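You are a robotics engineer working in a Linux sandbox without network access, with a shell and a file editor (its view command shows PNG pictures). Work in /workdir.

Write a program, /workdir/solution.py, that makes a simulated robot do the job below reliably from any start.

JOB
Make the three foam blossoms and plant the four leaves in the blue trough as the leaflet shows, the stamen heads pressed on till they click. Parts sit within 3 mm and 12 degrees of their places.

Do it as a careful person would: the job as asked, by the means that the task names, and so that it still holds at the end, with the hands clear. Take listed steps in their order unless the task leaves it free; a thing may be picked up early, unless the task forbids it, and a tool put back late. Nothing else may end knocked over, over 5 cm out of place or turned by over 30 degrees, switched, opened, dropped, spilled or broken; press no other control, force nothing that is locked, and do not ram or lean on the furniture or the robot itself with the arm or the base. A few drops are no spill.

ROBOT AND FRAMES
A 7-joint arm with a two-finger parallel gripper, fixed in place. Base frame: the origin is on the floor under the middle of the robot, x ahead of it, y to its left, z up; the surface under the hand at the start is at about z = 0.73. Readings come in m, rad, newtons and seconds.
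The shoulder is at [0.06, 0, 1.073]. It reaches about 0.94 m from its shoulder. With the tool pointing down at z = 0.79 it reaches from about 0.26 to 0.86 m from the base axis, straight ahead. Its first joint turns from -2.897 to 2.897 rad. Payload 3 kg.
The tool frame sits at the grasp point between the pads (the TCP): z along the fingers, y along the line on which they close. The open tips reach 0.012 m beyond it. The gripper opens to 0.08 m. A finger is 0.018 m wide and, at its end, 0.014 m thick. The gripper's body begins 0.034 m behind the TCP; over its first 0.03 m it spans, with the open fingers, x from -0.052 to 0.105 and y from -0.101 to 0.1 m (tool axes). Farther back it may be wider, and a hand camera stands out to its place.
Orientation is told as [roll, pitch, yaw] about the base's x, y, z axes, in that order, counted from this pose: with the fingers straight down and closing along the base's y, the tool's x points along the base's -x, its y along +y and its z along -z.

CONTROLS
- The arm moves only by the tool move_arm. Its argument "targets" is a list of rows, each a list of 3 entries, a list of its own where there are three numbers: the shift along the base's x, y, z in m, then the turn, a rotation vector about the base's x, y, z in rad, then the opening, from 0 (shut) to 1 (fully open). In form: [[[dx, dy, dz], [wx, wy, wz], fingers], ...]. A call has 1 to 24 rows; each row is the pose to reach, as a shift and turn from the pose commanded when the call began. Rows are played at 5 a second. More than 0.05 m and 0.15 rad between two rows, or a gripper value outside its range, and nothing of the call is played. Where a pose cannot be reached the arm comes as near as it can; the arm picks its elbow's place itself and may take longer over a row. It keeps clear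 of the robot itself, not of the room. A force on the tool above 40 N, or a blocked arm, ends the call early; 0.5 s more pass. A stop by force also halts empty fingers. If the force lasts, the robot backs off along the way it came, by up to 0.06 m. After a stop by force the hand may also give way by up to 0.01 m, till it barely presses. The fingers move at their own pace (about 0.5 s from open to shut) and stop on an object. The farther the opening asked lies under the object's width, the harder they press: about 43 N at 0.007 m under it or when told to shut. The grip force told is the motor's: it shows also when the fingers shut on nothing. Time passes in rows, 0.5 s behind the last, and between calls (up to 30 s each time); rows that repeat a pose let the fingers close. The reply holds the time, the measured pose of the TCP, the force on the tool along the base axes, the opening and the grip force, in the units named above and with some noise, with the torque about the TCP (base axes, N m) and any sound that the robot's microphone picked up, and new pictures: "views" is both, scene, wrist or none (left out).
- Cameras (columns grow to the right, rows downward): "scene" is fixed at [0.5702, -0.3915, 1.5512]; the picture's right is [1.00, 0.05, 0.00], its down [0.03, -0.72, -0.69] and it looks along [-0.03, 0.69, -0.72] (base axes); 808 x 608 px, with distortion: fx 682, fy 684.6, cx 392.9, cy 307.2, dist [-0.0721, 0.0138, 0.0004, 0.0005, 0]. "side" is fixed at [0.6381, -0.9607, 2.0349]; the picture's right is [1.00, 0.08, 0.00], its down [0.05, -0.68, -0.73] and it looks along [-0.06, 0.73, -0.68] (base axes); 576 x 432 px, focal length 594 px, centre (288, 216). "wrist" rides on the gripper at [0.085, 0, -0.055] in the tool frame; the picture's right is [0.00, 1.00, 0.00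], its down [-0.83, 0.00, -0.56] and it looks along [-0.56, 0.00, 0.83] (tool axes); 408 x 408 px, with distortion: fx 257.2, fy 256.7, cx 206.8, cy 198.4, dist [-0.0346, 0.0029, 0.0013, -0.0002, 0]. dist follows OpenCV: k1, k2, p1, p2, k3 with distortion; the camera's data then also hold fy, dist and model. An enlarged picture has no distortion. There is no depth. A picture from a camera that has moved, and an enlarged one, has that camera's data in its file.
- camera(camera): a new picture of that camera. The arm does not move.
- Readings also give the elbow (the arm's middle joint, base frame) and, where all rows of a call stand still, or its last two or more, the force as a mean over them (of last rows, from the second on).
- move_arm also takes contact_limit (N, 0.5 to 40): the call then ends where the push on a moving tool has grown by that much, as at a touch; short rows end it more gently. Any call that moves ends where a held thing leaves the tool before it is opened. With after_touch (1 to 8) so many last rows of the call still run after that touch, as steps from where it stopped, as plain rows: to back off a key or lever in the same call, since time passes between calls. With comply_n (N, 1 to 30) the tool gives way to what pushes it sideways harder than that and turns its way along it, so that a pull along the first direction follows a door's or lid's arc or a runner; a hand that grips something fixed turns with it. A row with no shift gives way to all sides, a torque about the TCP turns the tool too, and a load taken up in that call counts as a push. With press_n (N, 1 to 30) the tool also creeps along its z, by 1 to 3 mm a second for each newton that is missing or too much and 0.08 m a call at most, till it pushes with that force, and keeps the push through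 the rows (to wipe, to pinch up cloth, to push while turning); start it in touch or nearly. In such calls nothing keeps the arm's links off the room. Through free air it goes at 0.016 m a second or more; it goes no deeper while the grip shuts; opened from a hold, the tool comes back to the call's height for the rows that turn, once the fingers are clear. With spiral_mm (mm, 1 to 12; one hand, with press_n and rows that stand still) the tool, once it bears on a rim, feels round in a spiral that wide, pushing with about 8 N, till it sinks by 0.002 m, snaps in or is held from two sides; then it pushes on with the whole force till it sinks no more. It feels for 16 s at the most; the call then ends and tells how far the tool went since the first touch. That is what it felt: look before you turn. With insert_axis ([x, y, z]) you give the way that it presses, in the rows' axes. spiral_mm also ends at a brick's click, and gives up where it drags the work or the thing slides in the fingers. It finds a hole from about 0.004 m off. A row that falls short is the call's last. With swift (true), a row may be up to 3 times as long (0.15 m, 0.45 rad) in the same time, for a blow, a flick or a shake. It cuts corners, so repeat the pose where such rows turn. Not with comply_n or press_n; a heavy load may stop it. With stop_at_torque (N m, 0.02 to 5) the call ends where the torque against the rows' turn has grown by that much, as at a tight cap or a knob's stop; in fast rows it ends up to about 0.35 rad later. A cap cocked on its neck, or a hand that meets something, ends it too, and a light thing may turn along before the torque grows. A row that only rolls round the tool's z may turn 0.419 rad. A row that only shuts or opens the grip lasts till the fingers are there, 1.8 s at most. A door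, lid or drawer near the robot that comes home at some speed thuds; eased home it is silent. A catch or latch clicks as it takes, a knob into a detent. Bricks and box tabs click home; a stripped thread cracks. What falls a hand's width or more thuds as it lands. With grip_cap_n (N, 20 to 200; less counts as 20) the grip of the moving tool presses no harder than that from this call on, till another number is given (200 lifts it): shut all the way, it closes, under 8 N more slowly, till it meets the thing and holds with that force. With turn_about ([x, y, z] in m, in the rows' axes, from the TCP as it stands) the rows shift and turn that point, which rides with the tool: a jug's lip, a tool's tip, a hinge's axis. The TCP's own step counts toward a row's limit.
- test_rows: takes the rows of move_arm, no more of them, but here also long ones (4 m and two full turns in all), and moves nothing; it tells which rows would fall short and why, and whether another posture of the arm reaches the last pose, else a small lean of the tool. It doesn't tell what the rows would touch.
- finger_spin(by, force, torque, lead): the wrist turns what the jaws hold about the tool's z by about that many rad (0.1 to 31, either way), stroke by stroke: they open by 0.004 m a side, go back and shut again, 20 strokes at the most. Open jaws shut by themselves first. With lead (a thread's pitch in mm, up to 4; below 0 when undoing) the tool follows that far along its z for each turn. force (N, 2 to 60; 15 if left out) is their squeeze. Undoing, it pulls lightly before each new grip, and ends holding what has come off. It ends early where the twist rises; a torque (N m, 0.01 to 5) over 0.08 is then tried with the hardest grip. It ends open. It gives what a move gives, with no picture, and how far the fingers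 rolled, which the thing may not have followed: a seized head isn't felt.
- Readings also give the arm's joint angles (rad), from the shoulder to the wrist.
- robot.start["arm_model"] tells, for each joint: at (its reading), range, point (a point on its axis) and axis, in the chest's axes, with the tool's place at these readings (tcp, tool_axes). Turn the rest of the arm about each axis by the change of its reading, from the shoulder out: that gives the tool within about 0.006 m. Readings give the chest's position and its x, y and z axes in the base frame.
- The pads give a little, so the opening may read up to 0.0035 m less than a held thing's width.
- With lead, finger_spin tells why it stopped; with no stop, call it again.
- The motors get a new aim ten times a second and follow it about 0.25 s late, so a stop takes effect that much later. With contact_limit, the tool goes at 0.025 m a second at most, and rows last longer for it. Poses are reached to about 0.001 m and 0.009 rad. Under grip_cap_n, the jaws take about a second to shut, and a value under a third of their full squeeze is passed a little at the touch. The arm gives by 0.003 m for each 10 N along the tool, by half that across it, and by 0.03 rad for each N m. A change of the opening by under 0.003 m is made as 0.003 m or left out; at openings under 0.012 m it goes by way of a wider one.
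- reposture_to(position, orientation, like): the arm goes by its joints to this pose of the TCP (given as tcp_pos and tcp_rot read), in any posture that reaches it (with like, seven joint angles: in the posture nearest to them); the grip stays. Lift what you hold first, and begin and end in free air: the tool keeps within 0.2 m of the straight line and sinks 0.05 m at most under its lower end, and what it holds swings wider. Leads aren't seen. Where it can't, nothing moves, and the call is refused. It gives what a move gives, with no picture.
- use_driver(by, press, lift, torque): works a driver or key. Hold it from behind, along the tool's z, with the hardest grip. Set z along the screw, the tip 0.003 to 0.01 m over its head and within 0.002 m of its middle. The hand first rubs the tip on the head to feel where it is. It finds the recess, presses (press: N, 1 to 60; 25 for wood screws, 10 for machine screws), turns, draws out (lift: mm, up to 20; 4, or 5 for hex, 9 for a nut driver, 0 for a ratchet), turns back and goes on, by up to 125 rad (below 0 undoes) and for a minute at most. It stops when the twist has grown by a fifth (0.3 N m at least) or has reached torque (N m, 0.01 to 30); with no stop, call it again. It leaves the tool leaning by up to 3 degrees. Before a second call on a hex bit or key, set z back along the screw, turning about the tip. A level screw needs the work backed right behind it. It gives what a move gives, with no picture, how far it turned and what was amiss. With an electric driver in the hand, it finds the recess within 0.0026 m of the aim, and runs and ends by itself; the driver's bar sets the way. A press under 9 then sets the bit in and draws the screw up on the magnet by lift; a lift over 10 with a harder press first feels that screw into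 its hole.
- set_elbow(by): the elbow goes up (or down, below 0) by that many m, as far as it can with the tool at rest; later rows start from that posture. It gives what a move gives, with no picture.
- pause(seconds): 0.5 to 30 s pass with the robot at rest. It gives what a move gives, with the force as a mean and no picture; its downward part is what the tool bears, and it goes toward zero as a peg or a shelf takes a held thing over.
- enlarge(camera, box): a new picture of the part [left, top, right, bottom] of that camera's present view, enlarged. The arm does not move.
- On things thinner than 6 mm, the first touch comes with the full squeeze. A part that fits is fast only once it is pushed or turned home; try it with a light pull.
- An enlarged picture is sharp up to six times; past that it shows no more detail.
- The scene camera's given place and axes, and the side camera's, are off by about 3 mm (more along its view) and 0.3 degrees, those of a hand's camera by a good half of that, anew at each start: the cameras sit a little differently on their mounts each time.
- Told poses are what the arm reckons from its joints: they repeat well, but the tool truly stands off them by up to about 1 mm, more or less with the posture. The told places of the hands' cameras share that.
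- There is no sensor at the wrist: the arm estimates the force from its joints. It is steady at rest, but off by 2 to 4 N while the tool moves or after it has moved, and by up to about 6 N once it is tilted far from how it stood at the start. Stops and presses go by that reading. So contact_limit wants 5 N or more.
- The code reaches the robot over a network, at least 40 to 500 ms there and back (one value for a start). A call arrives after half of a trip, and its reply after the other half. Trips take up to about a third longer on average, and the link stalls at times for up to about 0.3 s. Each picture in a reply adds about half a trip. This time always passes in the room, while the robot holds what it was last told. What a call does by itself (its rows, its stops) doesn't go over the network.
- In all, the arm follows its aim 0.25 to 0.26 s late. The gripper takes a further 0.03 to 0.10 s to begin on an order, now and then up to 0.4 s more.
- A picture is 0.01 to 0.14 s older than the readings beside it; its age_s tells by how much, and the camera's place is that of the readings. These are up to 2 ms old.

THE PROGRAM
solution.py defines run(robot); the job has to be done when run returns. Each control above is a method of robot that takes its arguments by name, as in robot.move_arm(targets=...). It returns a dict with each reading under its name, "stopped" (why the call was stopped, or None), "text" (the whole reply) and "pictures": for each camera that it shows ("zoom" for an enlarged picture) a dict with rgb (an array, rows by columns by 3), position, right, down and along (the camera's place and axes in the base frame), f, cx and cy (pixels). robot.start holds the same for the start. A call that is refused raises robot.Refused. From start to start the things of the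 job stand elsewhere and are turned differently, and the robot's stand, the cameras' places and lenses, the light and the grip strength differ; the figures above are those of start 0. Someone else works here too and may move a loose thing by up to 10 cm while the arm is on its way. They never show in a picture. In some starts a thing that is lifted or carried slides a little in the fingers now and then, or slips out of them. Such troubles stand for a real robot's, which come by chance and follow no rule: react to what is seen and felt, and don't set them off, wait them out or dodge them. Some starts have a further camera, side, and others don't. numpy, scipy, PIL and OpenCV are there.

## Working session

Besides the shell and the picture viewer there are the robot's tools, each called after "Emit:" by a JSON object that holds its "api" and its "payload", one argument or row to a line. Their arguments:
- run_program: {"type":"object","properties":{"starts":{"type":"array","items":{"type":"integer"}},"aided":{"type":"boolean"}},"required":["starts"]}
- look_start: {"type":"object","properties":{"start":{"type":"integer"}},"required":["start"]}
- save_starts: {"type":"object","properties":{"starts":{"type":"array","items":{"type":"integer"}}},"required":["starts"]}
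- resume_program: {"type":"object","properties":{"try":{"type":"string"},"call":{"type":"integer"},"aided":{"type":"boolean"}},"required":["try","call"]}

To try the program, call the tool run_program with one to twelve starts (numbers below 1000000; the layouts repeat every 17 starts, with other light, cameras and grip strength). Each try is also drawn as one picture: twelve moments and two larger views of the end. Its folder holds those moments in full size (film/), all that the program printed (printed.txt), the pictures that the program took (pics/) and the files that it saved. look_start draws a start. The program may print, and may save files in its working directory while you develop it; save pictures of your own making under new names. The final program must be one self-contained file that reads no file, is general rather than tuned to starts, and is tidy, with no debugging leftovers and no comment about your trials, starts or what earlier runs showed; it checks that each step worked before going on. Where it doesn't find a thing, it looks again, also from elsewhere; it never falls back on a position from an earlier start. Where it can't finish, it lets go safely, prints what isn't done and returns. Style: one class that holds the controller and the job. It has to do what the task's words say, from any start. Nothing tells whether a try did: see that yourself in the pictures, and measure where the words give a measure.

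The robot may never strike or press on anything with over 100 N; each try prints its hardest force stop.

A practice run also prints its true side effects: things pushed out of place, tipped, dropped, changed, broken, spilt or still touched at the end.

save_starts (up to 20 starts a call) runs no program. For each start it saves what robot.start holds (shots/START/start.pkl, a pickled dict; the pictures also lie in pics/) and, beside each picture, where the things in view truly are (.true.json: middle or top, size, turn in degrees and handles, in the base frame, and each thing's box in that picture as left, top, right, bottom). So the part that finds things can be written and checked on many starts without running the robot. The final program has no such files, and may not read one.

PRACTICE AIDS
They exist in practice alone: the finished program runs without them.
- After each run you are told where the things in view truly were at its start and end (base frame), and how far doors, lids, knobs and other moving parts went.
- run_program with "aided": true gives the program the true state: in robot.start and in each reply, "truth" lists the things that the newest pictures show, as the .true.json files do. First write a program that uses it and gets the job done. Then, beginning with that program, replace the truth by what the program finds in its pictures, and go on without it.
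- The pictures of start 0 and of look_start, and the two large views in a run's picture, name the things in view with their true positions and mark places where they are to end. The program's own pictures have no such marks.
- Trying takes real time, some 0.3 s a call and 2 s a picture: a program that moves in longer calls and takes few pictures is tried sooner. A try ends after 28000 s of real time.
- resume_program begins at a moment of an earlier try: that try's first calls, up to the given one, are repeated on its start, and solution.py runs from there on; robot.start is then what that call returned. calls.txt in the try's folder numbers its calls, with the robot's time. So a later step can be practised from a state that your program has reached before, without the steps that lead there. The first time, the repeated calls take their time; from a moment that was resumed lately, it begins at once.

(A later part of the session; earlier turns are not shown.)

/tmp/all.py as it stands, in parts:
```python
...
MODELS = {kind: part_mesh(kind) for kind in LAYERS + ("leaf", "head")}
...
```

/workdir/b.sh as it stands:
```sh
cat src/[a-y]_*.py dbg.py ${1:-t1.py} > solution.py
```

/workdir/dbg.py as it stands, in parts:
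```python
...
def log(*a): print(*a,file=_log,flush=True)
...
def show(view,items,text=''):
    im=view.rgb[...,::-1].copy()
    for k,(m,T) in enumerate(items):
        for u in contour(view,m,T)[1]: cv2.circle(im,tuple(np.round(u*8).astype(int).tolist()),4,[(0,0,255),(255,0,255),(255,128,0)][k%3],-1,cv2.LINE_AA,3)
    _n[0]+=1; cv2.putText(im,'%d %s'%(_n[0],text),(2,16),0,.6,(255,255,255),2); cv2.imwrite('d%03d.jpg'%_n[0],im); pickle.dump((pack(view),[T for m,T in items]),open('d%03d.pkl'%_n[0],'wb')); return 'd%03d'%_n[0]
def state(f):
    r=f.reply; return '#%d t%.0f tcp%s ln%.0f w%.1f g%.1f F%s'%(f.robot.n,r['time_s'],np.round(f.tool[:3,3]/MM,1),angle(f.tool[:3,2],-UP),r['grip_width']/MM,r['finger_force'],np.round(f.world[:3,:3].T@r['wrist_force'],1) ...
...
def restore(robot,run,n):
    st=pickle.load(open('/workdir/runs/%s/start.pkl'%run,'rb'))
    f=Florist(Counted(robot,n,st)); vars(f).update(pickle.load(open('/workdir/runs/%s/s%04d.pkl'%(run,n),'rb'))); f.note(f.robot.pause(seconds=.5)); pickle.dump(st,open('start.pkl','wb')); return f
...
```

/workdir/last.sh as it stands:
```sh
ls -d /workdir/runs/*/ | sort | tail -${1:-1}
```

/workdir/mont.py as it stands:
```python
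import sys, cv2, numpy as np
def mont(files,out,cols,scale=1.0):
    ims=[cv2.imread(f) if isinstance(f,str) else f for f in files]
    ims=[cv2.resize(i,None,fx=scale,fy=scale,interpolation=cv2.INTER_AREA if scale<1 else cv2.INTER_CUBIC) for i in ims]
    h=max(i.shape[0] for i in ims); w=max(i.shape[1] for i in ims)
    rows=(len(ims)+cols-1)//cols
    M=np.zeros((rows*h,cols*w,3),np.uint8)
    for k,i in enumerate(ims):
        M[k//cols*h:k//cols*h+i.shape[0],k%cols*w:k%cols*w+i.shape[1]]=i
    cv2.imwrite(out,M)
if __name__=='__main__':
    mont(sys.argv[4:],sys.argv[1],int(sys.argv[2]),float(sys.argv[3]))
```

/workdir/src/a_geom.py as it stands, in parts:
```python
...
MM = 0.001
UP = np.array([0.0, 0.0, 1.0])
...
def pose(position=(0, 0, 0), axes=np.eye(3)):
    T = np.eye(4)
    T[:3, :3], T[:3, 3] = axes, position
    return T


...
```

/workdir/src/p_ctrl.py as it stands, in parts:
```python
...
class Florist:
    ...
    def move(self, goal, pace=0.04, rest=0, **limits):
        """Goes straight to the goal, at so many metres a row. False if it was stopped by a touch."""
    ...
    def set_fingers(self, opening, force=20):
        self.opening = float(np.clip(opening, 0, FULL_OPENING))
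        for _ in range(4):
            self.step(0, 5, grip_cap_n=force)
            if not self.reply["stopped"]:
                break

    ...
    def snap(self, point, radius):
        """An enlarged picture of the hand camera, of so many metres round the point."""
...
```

Emit:
{"api": "run_program", "payload": {
  "starts": [12,16,0,1]
}}

```text
start 12: the program ran to its end; ended at 841 s after 652 calls; force stops 0; side effects: none; picture: runs/028_start12/film.png
truly, at the start (base frame, m): calyx middle [0.135, 0.528, 0.742], turned -45.0 degrees; large petal layer middle [0.009, 0.779, 0.736], turned -48.0 degrees; medium petal layer middle [0.036, 0.566, 0.743], turned 22.0 degrees; small petal layer middle [0.181, 0.567, 0.744], turned 112.0 degrees; calyx middle [0.391, 0.613, 0.742], turned -54.0 degrees; large petal layer middle [0.081, 0.718, 0.742], turned -20.0 degrees; medium petal layer middle [0.085, 0.471, 0.739], turned 90.0 degrees; small petal layer middle [0.238, 0.451, 0.744], turned 32.0 degrees; calyx middle [0.429, 0.573, 0.742], turned -148.0 degrees; large petal layer middle [-0.016, 0.66, 0.742], turned 3.0 degrees; medium petal layer middle [0.117, 0.613, 0.743], turned -137.0 degrees; small petal layer middle [0.335, 0.34, 0.744], turned 178.0 degrees; leaf pick middle [0.655, 0.333, 0.751], turned 123.0 degrees; leaf pick middle [0.414, 0.244, 0.743], turned 159.0 degrees; leaf pick middle [0.545, 0.381, 0.746], turned -91.0 degrees; leaf pick middle [0.634, 0.155, 0.745], turned -120.0 degrees
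truly, at the end (base frame, m): calyx middle [0.135, 0.528, 0.742], turned -45.0 degrees; large petal layer middle [0.009, 0.779, 0.736], turned -48.0 degrees; medium petal layer middle [0.036, 0.566, 0.743], turned 22.0 degrees; small petal layer middle [0.181, 0.567, 0.744], turned 112.0 degrees; calyx middle [0.391, 0.613, 0.742], turned -54.0 degrees; large petal layer middle [0.081, 0.718, 0.742], turned -20.0 degrees; medium petal layer middle [0.085, 0.471, 0.739], turned 90.0 degrees; small petal layer middle [0.238, 0.451, 0.744], turned 32.0 degrees; calyx middle [0.429, 0.573, 0.742], turned -148.0 degrees; large petal layer middle [-0.016, 0.66, 0.742], turned 3.0 degrees; medium petal layer middle [0.117, 0.613, 0.743], turned -137.0 degrees; small petal layer middle [0.335, 0.34, 0.744], turned 178.0 degrees; leaf pick middle [0.435, 0.342, 0.779], turned -80.0 degrees; leaf pick middle [0.231, 0.532, 0.779], turned -152.0 degrees; leaf pick middle [0.288, 0.474, 0.779], turned -150.0 degrees; leaf pick middle [0.657, 0.288, 0.751], turned -102.0 degrees

start 16: the program ran to its end; ended at 1569 s after 1227 calls; force stops 0; side effects: none; picture: runs/028_start16/film.png
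truly, at the start (base frame, m): calyx middle [0.349, 0.468, 0.742], turned 81.0 degrees; large petal layer middle [0.2, 0.485, 0.742], turned 137.0 degrees; medium petal layer middle [0.326, 0.686, 0.743], turned -30.0 degrees; small petal layer middle [0.334, 0.355, 0.744], turned -162.0 degrees; calyx middle [0.401, 0.53, 0.742], turned 1.0 degrees; large petal layer middle [0.137, 0.53, 0.742], turned 140.0 degrees; medium petal layer middle [0.138, 0.417, 0.739], turned 89.0 degrees; small petal layer middle [0.416, 0.261, 0.744], turned 88.0 degrees; calyx middle [0.636, 0.335, 0.742], turned 102.0 degrees; large petal layer middle [0.171, 0.652, 0.736], turned 23.0 degrees; medium petal layer middle [0.405, 0.644, 0.738], turned -154.0 degrees; small petal layer middle [0.482, 0.217, 0.744], turned -94.0 degrees; leaf pick middle [0.544, 0.092, 0.743], turned 152.0 degrees; leaf pick middle [0.644, -0.044, 0.745], turned 163.0 degrees; leaf pick middle [0.676, 0.224, 0.743], turned 144.0 degrees; leaf pick middle [0.789, 0.198, 0.751], turned -11.0 degrees
truly, at the end (base frame, m): calyx middle [0.348, 0.461, 0.742], turned 82.0 degrees; large petal layer middle [0.2, 0.485, 0.742], turned 137.0 degrees; medium petal layer middle [0.326, 0.686, 0.743], turned -30.0 degrees; small petal layer middle [0.334, 0.355, 0.744], turned -162.0 degrees; calyx middle [0.401, 0.53, 0.742], turned 1.0 degrees; large petal layer middle [0.137, 0.53, 0.742], turned 140.0 degrees; medium petal layer middle [0.138, 0.417, 0.739], turned 89.0 degrees; small petal layer middle [0.416, 0.261, 0.744], turned 88.0 degrees; calyx middle [0.636, 0.335, 0.742], turned 102.0 degrees; large petal layer middle [0.171, 0.652, 0.736], turned 23.0 degrees; medium petal layer middle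 [0.405, 0.644, 0.738], turned -154.0 degrees; small petal layer middle [0.482, 0.217, 0.744], turned -94.0 degrees; leaf pick middle [0.5, 0.262, 0.779], turned -120.0 degrees; leaf pick middle [0.282, 0.594, 0.751], turned 77.0 degrees; leaf pick middle [0.428, 0.335, 0.779], turned -150.0 degrees; leaf pick middle [0.368, 0.407, 0.779], turned 174.0 degrees

start 0: the program ran to its end; ended at 782 s after 518 calls; force stops 0; side effects: none; picture: runs/028_start0/film.png
truly, at the start (base frame, m): calyx middle [0.358, 0.471, 0.742], turned -120.0 degrees; large petal layer middle [0.419, 0.75, 0.742], turned -120.0 degrees; medium petal layer middle [0.287, 0.539, 0.743], turned 120.0 degrees; small petal layer middle [0.478, 0.445, 0.744], turned -141.0 degrees; calyx middle [0.43, 0.472, 0.742], turned 124.0 degrees; large petal layer middle [0.295, 0.694, 0.742], turned 26.0 degrees; medium petal layer middle [0.392, 0.619, 0.743], turned -11.0 degrees; small petal layer middle [0.52, 0.397, 0.744], turned 140.0 degrees; calyx middle [0.583, 0.597, 0.742], turned 15.0 degrees; large petal layer middle [0.332, 0.806, 0.736], turned -136.0 degrees; medium petal layer middle [0.459, 0.667, 0.743], turned -138.0 degrees; small petal layer middle [0.585, 0.33, 0.744], turned 55.0 degrees; leaf pick middle [0.596, 0.127, 0.744], turned -65.0 degrees; leaf pick middle [0.783, 0.033, 0.745], turned 45.0 degrees; leaf pick middle [0.636, 0.105, 0.749], turned -119.0 degrees; leaf pick middle [0.838, 0.341, 0.751], turned 64.0 degrees
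truly, at the end (base frame, m): calyx middle [0.358, 0.471, 0.742], turned -120.0 degrees; large petal layer middle [0.419, 0.75, 0.742], turned -120.0 degrees; medium petal layer middle [0.287, 0.539, 0.743], turned 120.0 degrees; small petal layer middle [0.478, 0.445, 0.744], turned -141.0 degrees; calyx middle [0.43, 0.472, 0.742], turned 124.0 degrees; large petal layer middle [0.295, 0.694, 0.742], turned 26.0 degrees; medium petal layer middle [0.392, 0.619, 0.743], turned -11.0 degrees; small petal layer middle [0.52, 0.397, 0.744], turned 140.0 degrees; calyx middle [0.583, 0.597, 0.742], turned 15.0 degrees; large petal layer middle [0.332, 0.806, 0.736], turned -136.0 degrees; medium petal layer middle [0.459, 0.667, 0.743], turned -138.0 degrees; small petal layer middle [0.585, 0.33, 0.744], turned 55.0 degrees; leaf pick middle [0.596, 0.127, 0.744], turned -65.0 degrees; leaf pick middle [0.783, 0.033, 0.745], turned 45.0 degrees; leaf pick middle [0.636, 0.105, 0.749], turned -119.0 degrees; leaf pick middle [0.636, 0.409, 0.779], turned 56.0 degrees

start 1: the program ran to its end; ended at 1312 s after 992 calls; force stops 0; side effects: none; picture: runs/028_start1/film.png
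truly, at the start (base frame, m): calyx middle [0.326, 0.41, 0.742], turned 12.0 degrees; large petal layer middle [0.19, 0.544, 0.742], turned -45.0 degrees; medium petal layer middle [0.24, 0.477, 0.743], turned -63.0 degrees; small petal layer middle [0.367, 0.335, 0.744], turned 9.0 degrees; calyx middle [0.424, 0.537, 0.742], turned -71.0 degrees; large petal layer middle [0.174, 0.669, 0.736], turned 41.0 degrees; medium petal layer middle [0.321, 0.549, 0.743], turned -11.0 degrees; small petal layer middle [0.432, 0.289, 0.744], turned -2.0 degrees; calyx middle [0.649, 0.378, 0.742], turned -117.0 degrees; large petal layer middle [0.263, 0.754, 0.736], turned 100.0 degrees; medium petal layer middle [0.418, 0.654, 0.743], turned -35.0 degrees; small petal layer middle [0.512, 0.24, 0.744], turned -44.0 degrees; leaf pick middle [0.697, 0.246, 0.744], turned -74.0 degrees; leaf pick middle [0.741, -0.04, 0.745], turned 78.0 degrees; leaf pick middle [0.614, 0.02, 0.748], turned 43.0 degrees; leaf pick middle [0.861, 0.256, 0.751], turned 141.0 degrees
truly, at the end (base frame, m): calyx middle [0.326, 0.41, 0.742], turned 12.0 degrees; large petal layer middle [0.19, 0.544, 0.742], turned -45.0 degrees; medium petal layer middle [0.24, 0.477, 0.743], turned -63.0 degrees; small petal layer middle [0.367, 0.335, 0.744], turned 9.0 degrees; calyx middle [0.424, 0.537, 0.742], turned -71.0 degrees; large petal layer middle [0.174, 0.669, 0.736], turned 41.0 degrees; medium petal layer middle [0.321, 0.549, 0.743], turned -11.0 degrees; small petal layer middle [0.432, 0.289, 0.744], turned -2.0 degrees; calyx middle [0.649, 0.378, 0.742], turned -117.0 degrees; large petal layer middle [0.263, 0.754, 0.736], turned 100.0 degrees; medium petal layer middle [0.418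, 0.654, 0.743], turned -35.0 degrees; small petal layer middle [0.512, 0.241, 0.744], turned -44.0 degrees; leaf pick middle [0.463, 0.359, 0.779], turned -147.0 degrees; leaf pick middle [0.628, 0.107, 0.751], turned 135.0 degrees; leaf pick middle [0.539, 0.29, 0.779], turned -118.0 degrees; leaf pick middle [0.229, 0.595, 0.751], turned -167.0 degrees
```

```bash
cd /workdir; cat > lg.sh <<'E'
# compact log: lg.sh run [from] [to]
grep -v '^ look\|^  slack\|^  hover\|^  recovered' runs/$1/log.txt | sed -e 's/ F\[.*\]//; s/ cpu[0-9]* real[0-9]*//; s/ tcp\[[^]]*\]//; s/  */ /g; s/stopped in row//; s/; the commanded.*//; s/the force on the tool changed by as much as was asked/touch/; s/ t[0-9]* ln/ ln/' | sed -n "${2:-1},${3:-70}p" | cut -c1-190
E
sh lg.sh 028_start0 1 60
```

```text
leaflet [-235.8402 196.1598]
survey {'calyx': 3, 'leaf': 4, 'large': 3, 'medium': 3, 'head': 3, 'small': 3} clues 1
== leaf 2 #83 ln34 w80.0 g0.1
 plan 0.4s xyz[233.8 66.5 -34. ] yaw109.2 tilt89.3 -> rest xyz[-245.3 -84.1 -31.8] yaw-60.0 tilt90.0 c14.5 G [14.8 13.8 18.1] th94 ln31 w4
 held moved5.2 [22.9 10.3 10.3] xyz[235.1 66.6 9.8] yaw106.5 tilt90.6 fit0.54 n15 sq0.46 d014 #106 ln30 w1.5 g21.7
 held moved2.5 [23.2 11.7 10.7] xyz[-255.3 -116.9 -18.8] yaw124.2 tilt91.6 fit0.51 n15 sq0.50 d015 #113 ln32 w1.5 g21.5
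 held moved1.9 [23. 10.4 10.4] xyz[-252.6 -116.8 -18.4] yaw122.8 tilt89.2 fit0.52 n15 sq0.45 d016 #118 ln34 w1.5 g21.4
 lower True #123 ln33 w1.5 g21.4
== leaf 2 #125 ln33 w15.5 g0.0
 plan 1.5s xyz[-254. -115.8 -34.3] yaw114.0 tilt89.9 -> rest xyz[-386.2 -123.9 -31.8] yaw60.0 tilt90.0 c13.5 G [2.7 7.3 2.6] th88 ln2 w12
 held moved2.3 [-3.7 0.1 8.8] xyz[-255. -116.6 10. ] yaw115.9 tilt87.5 fit0.79 n2 sq0.39 d019 #150 ln2 w6.3 g22.8
 held moved0.9 [-4.1 0.1 8.6] xyz[-254.7 -116.5 -23.5] yaw118.4 tilt91.2 fit0.77 n15 sq0.38 d020 #153 ln5 w6.3 g22.8
 lower True #155 ln3 w6.3 g22.8
== leaf 2 #157 ln3 w21.2 g0.1
 plan 0.6s xyz[-254.3 -114.8 -34.7] yaw125.6 tilt77.8 -> stand xyz[-125. -30. 5.6] yaw100.0 tilt0.0 c7.0 G [1.6 9. 6.2] th77 ln2 w12
 held moved3.3 [-3. 0.1 9.9] xyz[-254.8 -114.2 10.7] yaw125.1 tilt85.5 fit0.83 n4 sq0.41 d023 #178 ln2 w6.1 g23.4
 held moved0.1 [-3. 0.1 9.8] xyz[-254.5 -115.5 -23.2] yaw120.2 tilt90.1 fit0.87 n1 sq0.40 d024 #181 ln6 w6.1 g22.5
 lower True #186 ln6 w6.1 g22.8
== leaf 2 #188 ln6 w21.0 g0.0
 plan 0.7s xyz[-254.8 -115. -34.2] yaw125.4 tilt77.7 -> stand xyz[-125. -30. 5.6] yaw100.0 tilt0.0 c7.0 G [1.6 9. 6.2] th77 ln2 w12
 held moved3.0 [-3.7 0.1 10.7] xyz[-254.9 -114.3 10.5] yaw125.7 tilt84.1 fit0.86 n1 sq0.37 d027 #209 ln2 w6.3 g19.2
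 held moved0.2 [-3.7 0. 10.6] xyz[-254.9 -115.4 -22.2] yaw119.6 tilt90.6 fit0.88 n1 sq0.37 d028 #212 ln7 w6.3 g18.8
 lower True #217 ln7 w6.3 g18.2
== leaf 2 #219 ln7 w21.2 g0.2
 plan 1.8s xyz[-253.4 -115.8 -34. ] yaw120.5 tilt89.9 -> stand xyz[-125. -30. 8.6] yaw120.0 tilt0.0 c12.7 G [3.1 8.6 3.2] th77 ln13 w12
 held moved1.7 [-0.4 -0. 10.5] xyz[-253.3 -115.4 9.6] yaw120.1 tilt90.1 fit0.88 n1 sq0.41 d031 #240 ln13 w6.1 g21.7
 held moved2.4 [-0.7 -0.9 9.8] xyz[-255.4 -114.4 -22.3] yaw115.2 tilt93.3 fit0.76 n15 sq0.39 d032 #243 ln13 w6.1 g22.1
 held moved0.5 [-0.7 -0.7 9.9] xyz[-255.3 -116.5 -23.8] yaw120.4 tilt89.1 fit0.84 n1 sq0.42 d033 #248 ln10 w6.1 g22.0
 lower True #251 ln10 w6.1 g21.9
== leaf 2 #253 ln10 w21.0 g0.0
 plan 0.6s xyz[-255.7 -116.4 -34.2] yaw127.9 tilt77.8 -> stand xyz[-125. -30. 5.6] yaw100.0 tilt0.0 c7.0 G [1.6 9. 6.2] th77 ln2 w12
 held moved4.2 [-2.9 0.1 10.5] xyz[-254.8 -116. 10.5] yaw125.7 tilt90.2 fit0.78 n4 sq0.37 d036 #271 ln2 w6.5 g17.0
 held moved0.2 [-2.9 0.1 10.4] xyz[-254.6 -116.7 -23.2] yaw119.4 tilt90.1 fit0.80 n1 sq0.36 d037 #274 ln1 w6.5 g17.1
 lower True #276 ln1 w6.5 g17.4
== leaf 2 #278 ln1 w21.4 g0.0
 plan 1.4s xyz[-253. -114.8 -33.9] yaw120.9 tilt89.9 -> rest xyz[-374.7 -135.9 -31.8] yaw120.0 tilt90.0 c13.3 G [2.7 7.3 2.6] th88 ln2 w12
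 held moved0.8 [-2.6 0.1 7.7] xyz[-254.2 -114.8 11.4] yaw121.0 tilt90.3 fit0.83 n1 sq0.40 d040 #296 ln2 w6.3 g22.6
 held moved0.1 [-2.6 0.1 7.6] xyz[-254.9 -116. -23.3] yaw119.6 tilt89.9 fit0.84 n1 sq0.40 d041 #299 ln2 w6.3 g23.1
 lower True #301 ln2 w6.3 g22.9
== leaf 2 #303 ln2 w21.2 g0.0
 plan 0.6s xyz[-255.3 -114.9 -34.1] yaw124.0 tilt77.7 -> stand xyz[-125. -30. 5.6] yaw100.0 tilt0.0 c7.0 G [1.6 9. 6.2] th77 ln2 w12
 held moved4.1 [-3.6 0.1 11.3] xyz[-255. -114. 9.4] yaw122.2 tilt87.0 fit0.74 n15 sq0.39 d044 #324 ln2 w6.1 g22.6
 held moved0.7 [-3.3 0.1 11.1] xyz[-254.6 -115.5 -22.9] yaw120.9 tilt90.0 fit0.76 n15 sq0.38 d045 #327 ln4 w6.1 g22.2
 lower True #330 ln4 w6.1 g22.3
== leaf 2 #332 ln4 w21.0 g0.0
 plan 0.6s xyz[-254.2 -114.5 -34.5] yaw123.7 tilt77.6 -> stand xyz[-125. -30. 5.6] yaw100.0 tilt0.0 c7.0 G [1.6 9. 6.2] th77 ln2 w12
 held moved4.9 [-3.9 0. 12.2] xyz[-254.3 -114.7 8.4] yaw121.7 tilt88.9 fit0.76 n15 sq0.37 d048 #350 ln2 w6.1 g22.2
 held moved0.6 [-3.9 0. 12.5] xyz[-254.5 -115.9 -23.2] yaw120.2 tilt89.1 fit0.75 n15 sq0.38 d049 #353 ln2 w6.1 g21.9
 lower True #356 ln3 w6.1 g21.7
== leaf 2 #358 ln3 w21.0 g0.0
 plan 0.6s xyz[-254.4 -113.9 -34.3] yaw124.4 tilt77.7 -> stand xyz[-125. -30. 5.6] yaw100.0 tilt0.0 c7.0 G [1.6 9. 6.2] th77 ln2 w12
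 held moved4.0 [-3.2 0.1 10.2] xyz[-254.2 -114.1 10.1] yaw121.9 tilt90.5 fit0.81 n4 sq0.39 d052 #379 ln2 w6.1 g22.2
 held moved0.2 [-3.3 0.1 10.2] xyz[-255.1 -116. -22.3] yaw120.2 tilt90.2 fit0.80 n1 sq0.39 d053 #382 ln1 w6.1 g22.9
 lower True #387 ln0 w6.1 g22.1
== leaf 2 #389 ln0 w21.0 g0.0
 plan 1.5s xyz[-251.9 -114.9 -34. ] yaw123.4 tilt90.1 -> rest xyz[-374.7 -135.9 -31.8] yaw120.0 tilt90.0 c13.3 G [2.7 7.3 2.6] th88 ln2 w12
 held moved0.6 [-2.3 0. 7.3] xyz[-251.8 -115.2 11. ] yaw122.9 tilt90.3 fit0.79 n1 sq0.41 d056 #409 ln2 w6.3 g23.2
 held moved0.1 [-2.3 0.1 7.2] xyz[-254.4 -116. -23. ] yaw120.2 tilt90.0 fit0.83 n1 sq0.41 d057 #412 ln2 w6.3 g22.8
 lower True #414 ln2 w6.3 g22.1
== leaf 2 #416 ln2 w21.4 g0.1
```

```bash
cd /workdir; sh lg.sh 028_start12 3 75
```

```text
== leaf 2 #82 ln34 w80.2 g0.0
 plan 0.5s xyz[178.7 78.4 -24.7] yaw-45.5 tilt23.9 -> home xyz[-45. -30. 0.] yaw-105.0 tilt0.0 c1.9 G [-4.2 0. 18. ] th0 ln24 w12
 held moved1.3 [-5.1 -0.1 18.4] xyz[179.1 77.5 19.2] yaw-46.1 tilt23.9 fit0.91 n1 sq0.39 d014 #110 ln24 w6.1 g22.8
 held moved0.2 [-5.1 -0. 18.4] xyz[-44.2 -30.1 24.8] yaw-104.8 tilt0.6 fit0.93 n1 sq0.40 d015 #119 ln1 w6.5 g22.7
 held moved0.2 [-4.9 -0. 18.3] xyz[-45.3 -29.2 11. ] yaw-104.7 tilt0.5 fit0.91 n1 sq0.40 d016 #126 ln0 w6.5 g22.9
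 lower True #127 ln0 w6.5 g22.8
 SITS d0.9 a5.8 xyz[-45. -30.6 0.7] yaw-104.6 tilt5.8 fit0.98 n6 sq-0.00 d017
== leaf 3 #130 ln0 w21.3 g0.0
 plan 0.7s xyz[ 222.7 -118.6 -24.7] yaw-155.7 tilt29.2 -> home xyz[ 45. -30. 0.] yaw-75.0 tilt0.0 c2.0 G [-5.3 0.9 18. ] th0 ln29 w12
 held moved1.8 [ 5.7 -0. 18.6] xyz[ 222.6 -118.2 18.7] yaw-160.9 tilt29.3 fit0.94 n1 sq0.39 d020 #157 ln29 w6.1 g21.7
 held moved5.7 [ 4.4 0.4 23.2] xyz[ 44.4 -29.3 20.8] yaw-79.5 tilt1.7 fit0.74 n15 sq0.37 d021 #163 ln0 w6.1 g21.9
 held moved3.7 [ 4.5 0.5 26.1] xyz[ 44.4 -30.3 22.1] yaw-73.1 tilt3.2 fit0.66 n15 sq0.35 d022 #168 ln1 w6.1 g21.6
 held moved4.6 [ 5.5 -0.4 29.9] xyz[ 46. -31.4 21.7] yaw-76.8 tilt1.9 fit0.65 n15 sq0.37 d023 #171 ln4 w6.1 g21.6
 held moved0.8 [ 5.1 -0.4 29.5] xyz[ 44.9 -29.7 25.4] yaw-74.0 tilt0.9 fit0.68 n15 sq0.36 d024 #174 ln6 w6.1 g21.8
 !! study_held the leaf can't be made out in the fingers | #181 ln5 w6.1 g21.4 fit0.48 n15 sq0.31 d025
== leaf 3 #192 ln35 w21.3 g0.1
 plan 0.9s xyz[286.8 -34.5 -34. ] yaw-109.7 tilt78.0 -> stand xyz[125. -30. 7.2] yaw80.0 tilt0.0 c8.5 G [ -0. -10. 6.3] th66 ln14 w12
 stop 209  6: touch
 held moved2.0 [-1.4 0. 11.3] xyz[286.8 -34.8 12.2] yaw-109.5 tilt81.4 fit0.91 n1 sq0.39 d029 #213 ln14 w6.1 g21.4
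 held moved1.7 [-1.3 -0.2 12.1] xyz[-123.8 -29.9 24.7] yaw-83.2 tilt3.4 fit0.92 n1 sq0.38 d030 #219 ln69 w6.1 g21.4
 held moved0.6 [-1.2 -0.4 12.2] xyz[-125.1 -29.8 11.1] yaw-79.6 tilt1.1 fit0.89 n1 sq0.38 d031 #223 ln72 w6.1 g21.5
 lower True #224 ln72 w6.1 g22.1
== leaf 3 #226 ln72 w21.3 g0.0
 plan 1.2s xyz[329.2 95.6 -33.6] yaw168.0 tilt89.9 -> stand xyz[125. -30. 5.6] yaw-160.0 tilt0.0 c12.2 G [3.1 8.6 6.2] th77 ln13 w12
 !! study_held the leaf is not in the fingers | #262 ln13 w1.1 g0.0 fit0.87 n1 sq-0.00 d037
== leaf 3 #268 ln34 w50.2 g0.0
 plan 3.1s xyz[341.5 128.1 -18.8] yaw145.9 tilt164.8 -> rest xyz[282.1 -28. -27.3] yaw180.0 tilt90.0 c16.6 G [ 1.1 -6.2 -1.1] th110 ln55 w12
 held moved0.8 [-0. 0. 7.6] xyz[341.6 127.7 25. ] yaw144.5 tilt165.4 fit0.77 n15 sq0.41 d041 #291 ln55 w6.5 g22.2
 held moved0.2 [-0. 0. 7.7] xyz[318.3 67.4 -19.2] yaw0.6 tilt90.1 fit0.77 n15 sq0.41 d042 #297 ln21 w6.5 g22.6
 lower True #299 ln21 w6.5 g22.7
== leaf 3 #301 ln21 w21.3 g0.1
 plan 0.9s xyz[314.6 68.5 -33.1] yaw0.9 tilt90.4 -> stand xyz[125. -30. 7.2] yaw-20.0 tilt0.0 c9.5 G [ 3.1 -8.6 4.6] th77 ln13 w12
 held moved1.3 [-3.5 0.1 9.3] xyz[314.9 68.1 11.4] yaw3.3 tilt91.3 fit0.87 n1 sq0.40 d045 #328 ln13 w6.5 g21.9
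 held moved2.8 [-5.5 -0. 10.8] xyz[124.8 -29.2 22.9] yaw-19.7 tilt1.0 fit0.79 n2 sq0.38 d046 #336 ln78 w6.5 g21.8
 held moved0.2 [-5.5 -0.1 10.8] xyz[124.6 -30. 24.4] yaw-19.5 tilt0.4 fit0.83 n1 sq0.38 d047 #341 ln78 w6.5 g21.8
 held moved0.8 [-5.4 0.2 10.7] xyz[125.3 -29.9 11.5] yaw-22.3 tilt2.0 fit0.76 n15 sq0.38 d048 #348 ln78 w6.5 g21.9
 lower True #349 ln77 w6.5 g21.7
== leaf 3 #351 ln78 w21.3 g0.1
 plan 0.9s xyz[417.4 -12.5 -39.7] yaw-74.4 tilt90.2 -> rest xyz[334.7 95.9 -31.8] yaw-60.0 tilt90.0 c13.4 G [2.7 7.3 2.6] th88 ln2 w12
 held moved0.9 [-2.8 -0. 7.4] xyz[417.2 -12.1 5.5] yaw-75.3 tilt90.3 fit0.86 n1 sq0.41 d054 #386 ln2 w6.5 g22.3
 held moved0.6 [-2.8 -0. 7.3] xyz[335. 95.5 -22.5] yaw-60.2 tilt91.2 fit0.71 n15 sq0.39 d055 #389 ln2 w6.5 g22.7
 lower True #391 ln1 w6.5 g22.6
== leaf 3 #393 ln1 w21.3 g0.2
 plan 0.9s xyz[332.2 96. -33.7] yaw-57.4 tilt89.9 -> rest xyz[294.7 -84.1 -31.8] yaw-60.0 tilt90.0 c13.5 G [2.7 7.3 2.6] th88 ln2 w12
 held moved0.6 [-2.7 -0.1 8. ] xyz[332.6 96.3 11.5] yaw-58.3 tilt90.4 fit0.80 n1 sq0.41 d058 #413 ln2 w6.5 g22.9
 held moved2.4 [-2.6 -0.9 7.8] xyz[334.9 95.3 -23.1] yaw-65.5 tilt92.5 fit0.67 n15 sq0.38 d059 #416 ln2 w6.5 g22.5
 held moved2.5 [-2.5 -0.1 7.9] xyz[333.7 96. -23.6] yaw-54.9 tilt87.6 fit0.84 n1 sq0.41 d060 #421 ln5 w6.5 g22.6
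 held moved2.4 [-2.6 -0.9 7.7] xyz[333.7 94.7 -22.6] yaw-65.2 tilt92.4 fit0.67 n15 sq0.38 d061 #426 ln2 w6.5 g23.3
 held moved2.5 [-2.6 -0. 8. ] xyz[334. 96.7 -22.8] yaw-55.1 tilt88.5 fit0.80 n1 sq0.41 d062 #431 ln5 w6.5 g23.8
 lower True #434 ln2 w6.5 g22.3
== leaf 3 #436 ln2 w21.3 g0.1
 plan 1.0s xyz[333. 95.4 -33.5] yaw-57.5 tilt89.8 -> rest xyz[294.7 -84.1 -31.8] yaw-60.0 tilt90.0 c13.5 G [2.7 7.3 2.6] th88 ln2 w12
 held moved1.1 [-3. -0. 7.5] xyz[332.7 95.6 11.3] yaw-57.6 tilt88.5 fit0.81 n1 sq0.43 d065 #459 ln2 w6.1 g29.4
 held moved1.7 [-2.8 -0.3 7.2] xyz[333.7 94.7 -22.7] yaw-63.2 tilt92.7 fit0.63 n15 sq0.41 d066 #462 ln4 w6.1 g28.9
 lower True #467 ln4 w6.1 g28.8
== leaf 3 #469 ln4 w20.9 g0.1
 plan 0.9s xyz[332.8 95.6 -33.6] yaw-55.6 tilt89.9 -> rest xyz[294.7 -84.1 -31.8] yaw-60.0 tilt90.0 c13.5 G [2.7 7.3 2.6] th88 ln2 w12
 held moved1.1 [-2.5 -0.1 7.5] xyz[332.3 95.9 12.1] yaw-57.3 tilt91.6 fit0.63 n15 sq0.38 d069 #492 ln2 w6.5 g23.6
 held moved0.2 [-2.5 -0.1 7.5] xyz[334.2 95.9 -22.8] yaw-59.8 tilt90.0 fit0.63 n15 sq0.38 d070 #495 ln3 w6.5 g23.4
 lower True #497 ln2 w6.5 g23.3
== leaf 3 #499 ln2 w21.3 g0.1
 plan 0.9s xyz[333.1 95.9 -33.2] yaw-57.1 tilt89.9 -> rest xyz[306.2 -96.1 -31.8] yaw-120.0 tilt90.0 c13.4 G [2.7 7.3 2.6] th88 ln2 w12
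 held moved1.1 [-2.6 0. 7. ] xyz[332.9 96.3 12.1] yaw-58.1 tilt90.3 fit0.81 n1 sq0.41 d073 #520 ln2 w6.5 g23.0
 held moved1.7 [-3.6 -0.2 8.1] xyz[335.4 96. -24.9] yaw-60.5 tilt89.4 fit0.77 n15 sq0.40 d074 #523 ln2 w6.5 g22.5
 lower True #526 ln2 w6.5 g22.9
== leaf 3 #528 ln2 w21.3 g0.1
 plan 1.0s xyz[334.7 95.3 -33.6] yaw-54.3 tilt77.8 -> rest xyz[306.2 -96.1 -31.8] yaw-120.0 tilt90.0 c13.7 G [1.5 8.8 4.2] th88 ln10 w12
 held moved0.5 [-3.6 -0.1 9. ] xyz[333.7 95. 10.9] yaw-54.3 tilt77.1 fit0.93 n1 sq0.39 d077 #551 ln10 w6.1 g22.1
 held moved0.1 [-3.5 -0.1 9. ] xyz[333.8 96.1 -22.9] yaw-59.8 tilt89.9 fit0.93 n1 sq0.39 d078 #554 ln9 w6.1 g21.8
 lower True #558 ln9 w6.1 g21.8
== leaf 3 #560 ln9 w21.3 g0.0
 plan 0.9s xyz[333.1 96.8 -33.5] yaw-56.1 tilt90.0 -> rest xyz[294.7 -84.1 -31.8] yaw-60.0 tilt90.0 c13.5 G [2.7 7.3 2.6] th88 ln2 w12
 held moved1.2 [-3.4 -0. 7.1] xyz[333.6 96.9 12.3] yaw-56.8 tilt90.2 fit0.88 n1 sq0.38 d081 #579 ln2 w6.5 g18.1
```

```bash
cd /workdir; R=runs/028_start0; python mont.py v/a.png 4 1 $R/d014.jpg $R/d017.jpg $R/d018.jpg $R/d019.jpg $R/d021.jpg $R/d022.jpg $R/d023.jpg $R/d024.jpg
```

```text
(no output)
```

View /workdir/v/a.png

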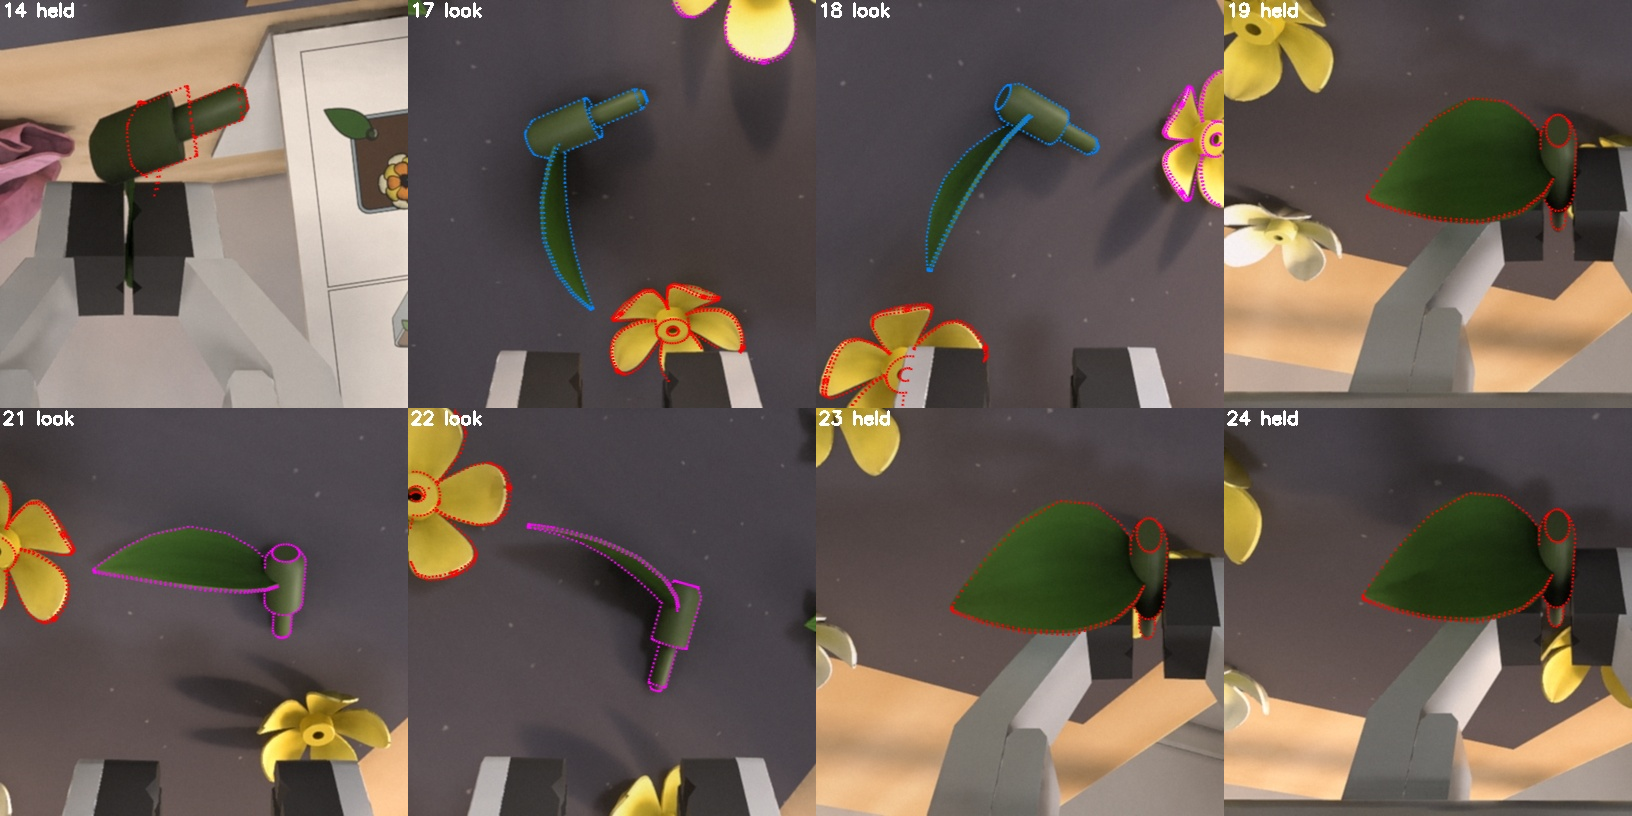

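```bash
cd /workdir; grep -n -A12 'd030 ' runs/028_start12/log.txt | cut -c1-200 | head -14; cat > t1.py <<'E'
def run(robot):
    f=restore(robot,'028_start12',192); f.opening=0; p=np.array([-125,-30,15])*MM
    def pic(t):
        v=f.snap(p,.04); log(t,state(f)); show(v,[(MODELS['trough'],np.eye(4))],t)
    pic('held')
    f.set_fingers(.013); pic('13')
    f.set_fingers(.021); pic('21')
    for k in range(5):
        f.move(f.tool@pose(UP*-.006),.003,1); pic('back%d'%k)
E
sh b.sh
```

```text
31:  held moved1.7 [-1.3 -0.2 12.1] xyz[-123.8  -29.9   24.7] yaw-83.2 tilt3.4 fit0.92 n1 sq0.38 d030 #219 t288 tcp[-134.4  -32.7   30.5] ln69 w6.1 g21.4 F[-0.4  0.6  2. ]
32-  slack [ 0.2 -0.  -0. ] fit0.95
33-  hover stand xyz[-124.8  -30.     8.6] yaw-80.0 tilt0.0
34-  held moved0.6 [-1.2 -0.4 12.2] xyz[-125.1  -29.8   11.1] yaw-79.6 tilt1.1 fit0.89 n1 sq0.38 d031 #223 t291 tcp[-135.5  -33.6   16. ] ln72 w6.1 g21.5 F[0.7 1.  4.1]
35-  lower True #224 t292 tcp[-135.6  -33.3   13.8] ln72 w6.1 g22.1 F[ 0.1 -0.3  3.5]
36-== leaf 3 cpu48 real241 #226 t296 tcp[-167.4  -42.4   24.5] ln72 w21.3 g0.0 F[ 0.1 -0.3  1. ]
37- look2 2.9s [-121.  -54.   13.] small[-192  -66] small[ -70 -108] calyx[-199 -123] leaf?[-131  -57] ['d032', 'd033']
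38- look1 3.7s [-121.  -54.   13.] medium[-270  -77] leaf[-132  -54] medium[-192 -202] small[ -70 -108] small[-190  -65] calyx[-77 115] calyx[-199 -123] ['d034']
39- look2 2.6s [308. 105. -23.] leaf[308 105] large?[202  77] ['d035', 'd036']
40- plan 1.2s xyz[329.2  95.6 -33.6] yaw168.0 tilt89.9 -> stand xyz[125.  -30.    5.6] yaw-160.0 tilt0.0 c12.2 G [3.1 8.6 6.2] th77 ln13 w12
41-  !! study_held the leaf is not in the fingers | #262 t347 tcp[330.4 101.7  20.7] ln13 w1.1 g0.0 F[ 2.6 -0.8 -2.1] fit0.87 n1 sq-0.00 d037
42- look1 2.5s [308. 105. -40.] leaf[321 141] leaf[419 -36] head[293  31] head[335 -24] large?[428 233] large?[196  60] ['d038']
43-  recovered #268 t354 tcp[308.1  65.5 137.1] ln34 w50.2 g0.0 F[-1.1  1.3 -0.9]
```

Emit:
{"api": "resume_program", "payload": {
  "try": "028_start12",
  "call": 224
}}

```text
start 12: the program ran to its end; ended at 305 s after 16 calls; force stops 0; side effects: none; picture: runs/029_start12/film.png
truly, at the start (base frame, m): calyx middle [0.135, 0.528, 0.742], turned -45.0 degrees; large petal layer middle [0.009, 0.779, 0.736], turned -48.0 degrees; medium petal layer middle [0.036, 0.566, 0.743], turned 22.0 degrees; small petal layer middle [0.181, 0.567, 0.744], turned 112.0 degrees; calyx middle [0.391, 0.613, 0.742], turned -54.0 degrees; large petal layer middle [0.081, 0.718, 0.742], turned -20.0 degrees; medium petal layer middle [0.085, 0.471, 0.739], turned 90.0 degrees; small petal layer middle [0.238, 0.451, 0.744], turned 32.0 degrees; calyx middle [0.429, 0.573, 0.742], turned -148.0 degrees; large petal layer middle [-0.016, 0.66, 0.742], turned 3.0 degrees; medium petal layer middle [0.117, 0.613, 0.743], turned -137.0 degrees; small petal layer middle [0.335, 0.34, 0.744], turned 178.0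 degrees; leaf pick middle [0.655, 0.333, 0.751], turned 123.0 degrees; leaf pick middle [0.414, 0.244, 0.743], turned 159.0 degrees; leaf pick middle [0.545, 0.381, 0.746], turned -91.0 degrees; leaf pick middle [0.634, 0.155, 0.745], turned -120.0 degrees
truly, at the end (base frame, m): calyx middle [0.135, 0.528, 0.742], turned -45.0 degrees; large petal layer middle [0.009, 0.779, 0.736], turned -48.0 degrees; medium petal layer middle [0.036, 0.566, 0.743], turned 22.0 degrees; small petal layer middle [0.181, 0.567, 0.744], turned 112.0 degrees; calyx middle [0.391, 0.613, 0.742], turned -54.0 degrees; large petal layer middle [0.081, 0.718, 0.742], turned -20.0 degrees; medium petal layer middle [0.085, 0.471, 0.739], turned 90.0 degrees; small petal layer middle [0.238, 0.451, 0.744], turned 32.0 degrees; calyx middle [0.429, 0.573, 0.742], turned -148.0 degrees; large petal layer middle [-0.016, 0.66, 0.742], turned 3.0 degrees; medium petal layer middle [0.117, 0.613, 0.743], turned -137.0 degrees; small petal layer middle [0.335, 0.34, 0.744], turned 178.0 degrees; leaf pick middle [0.655, 0.333, 0.751], turned 123.0 degrees; leaf pick middle [0.232, 0.53, 0.779], turned -147.0 degrees; leaf pick middle [0.288, 0.474, 0.779], turned -150.0 degrees; leaf pick middle [0.634, 0.155, 0.745], turned -120.0 degrees
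```

```bash
cd /workdir; R=$(sh last.sh); cat $R/log.txt; python mont.py v/a.png 4 1 $R/d00[1-8].jpg
```

```text
held #194 t294 tcp[-135.9  -33.1   14. ] ln72 w6.1 g21.7 F[ 0.1 -0.3  3.5]
13 #196 t295 tcp[-135.9  -33.1   14. ] ln72 w12.9 g0.0 F[ 0.2 -0.4  3.5]
21 #198 t298 tcp[-136.   -33.2   14. ] ln72 w21.3 g0.1 F[ 0.1 -0.3  3.5]
back0 #200 t299 tcp[-141.2  -34.1   15.1] ln72 w21.3 g0.0 F[ 0.5 -0.2  1.1]
back1 #202 t300 tcp[-146.7  -36.6   17.5] ln72 w21.3 g0.0 F[2.7 0.6 1.9]
back2 #204 t302 tcp[-152.5  -38.    19. ] ln72 w21.3 g0.1 F[ 1.5 -0.5  0.9]
back3 #206 t303 tcp[-157.7  -39.6   21.2] ln72 w21.3 g0.1 F[ 0.4 -0.6  1. ]
back4 #208 t305 tcp[-162.7  -40.6   22.8] ln72 w21.3 g0.0 F[0.7 0.1 0. ]
```

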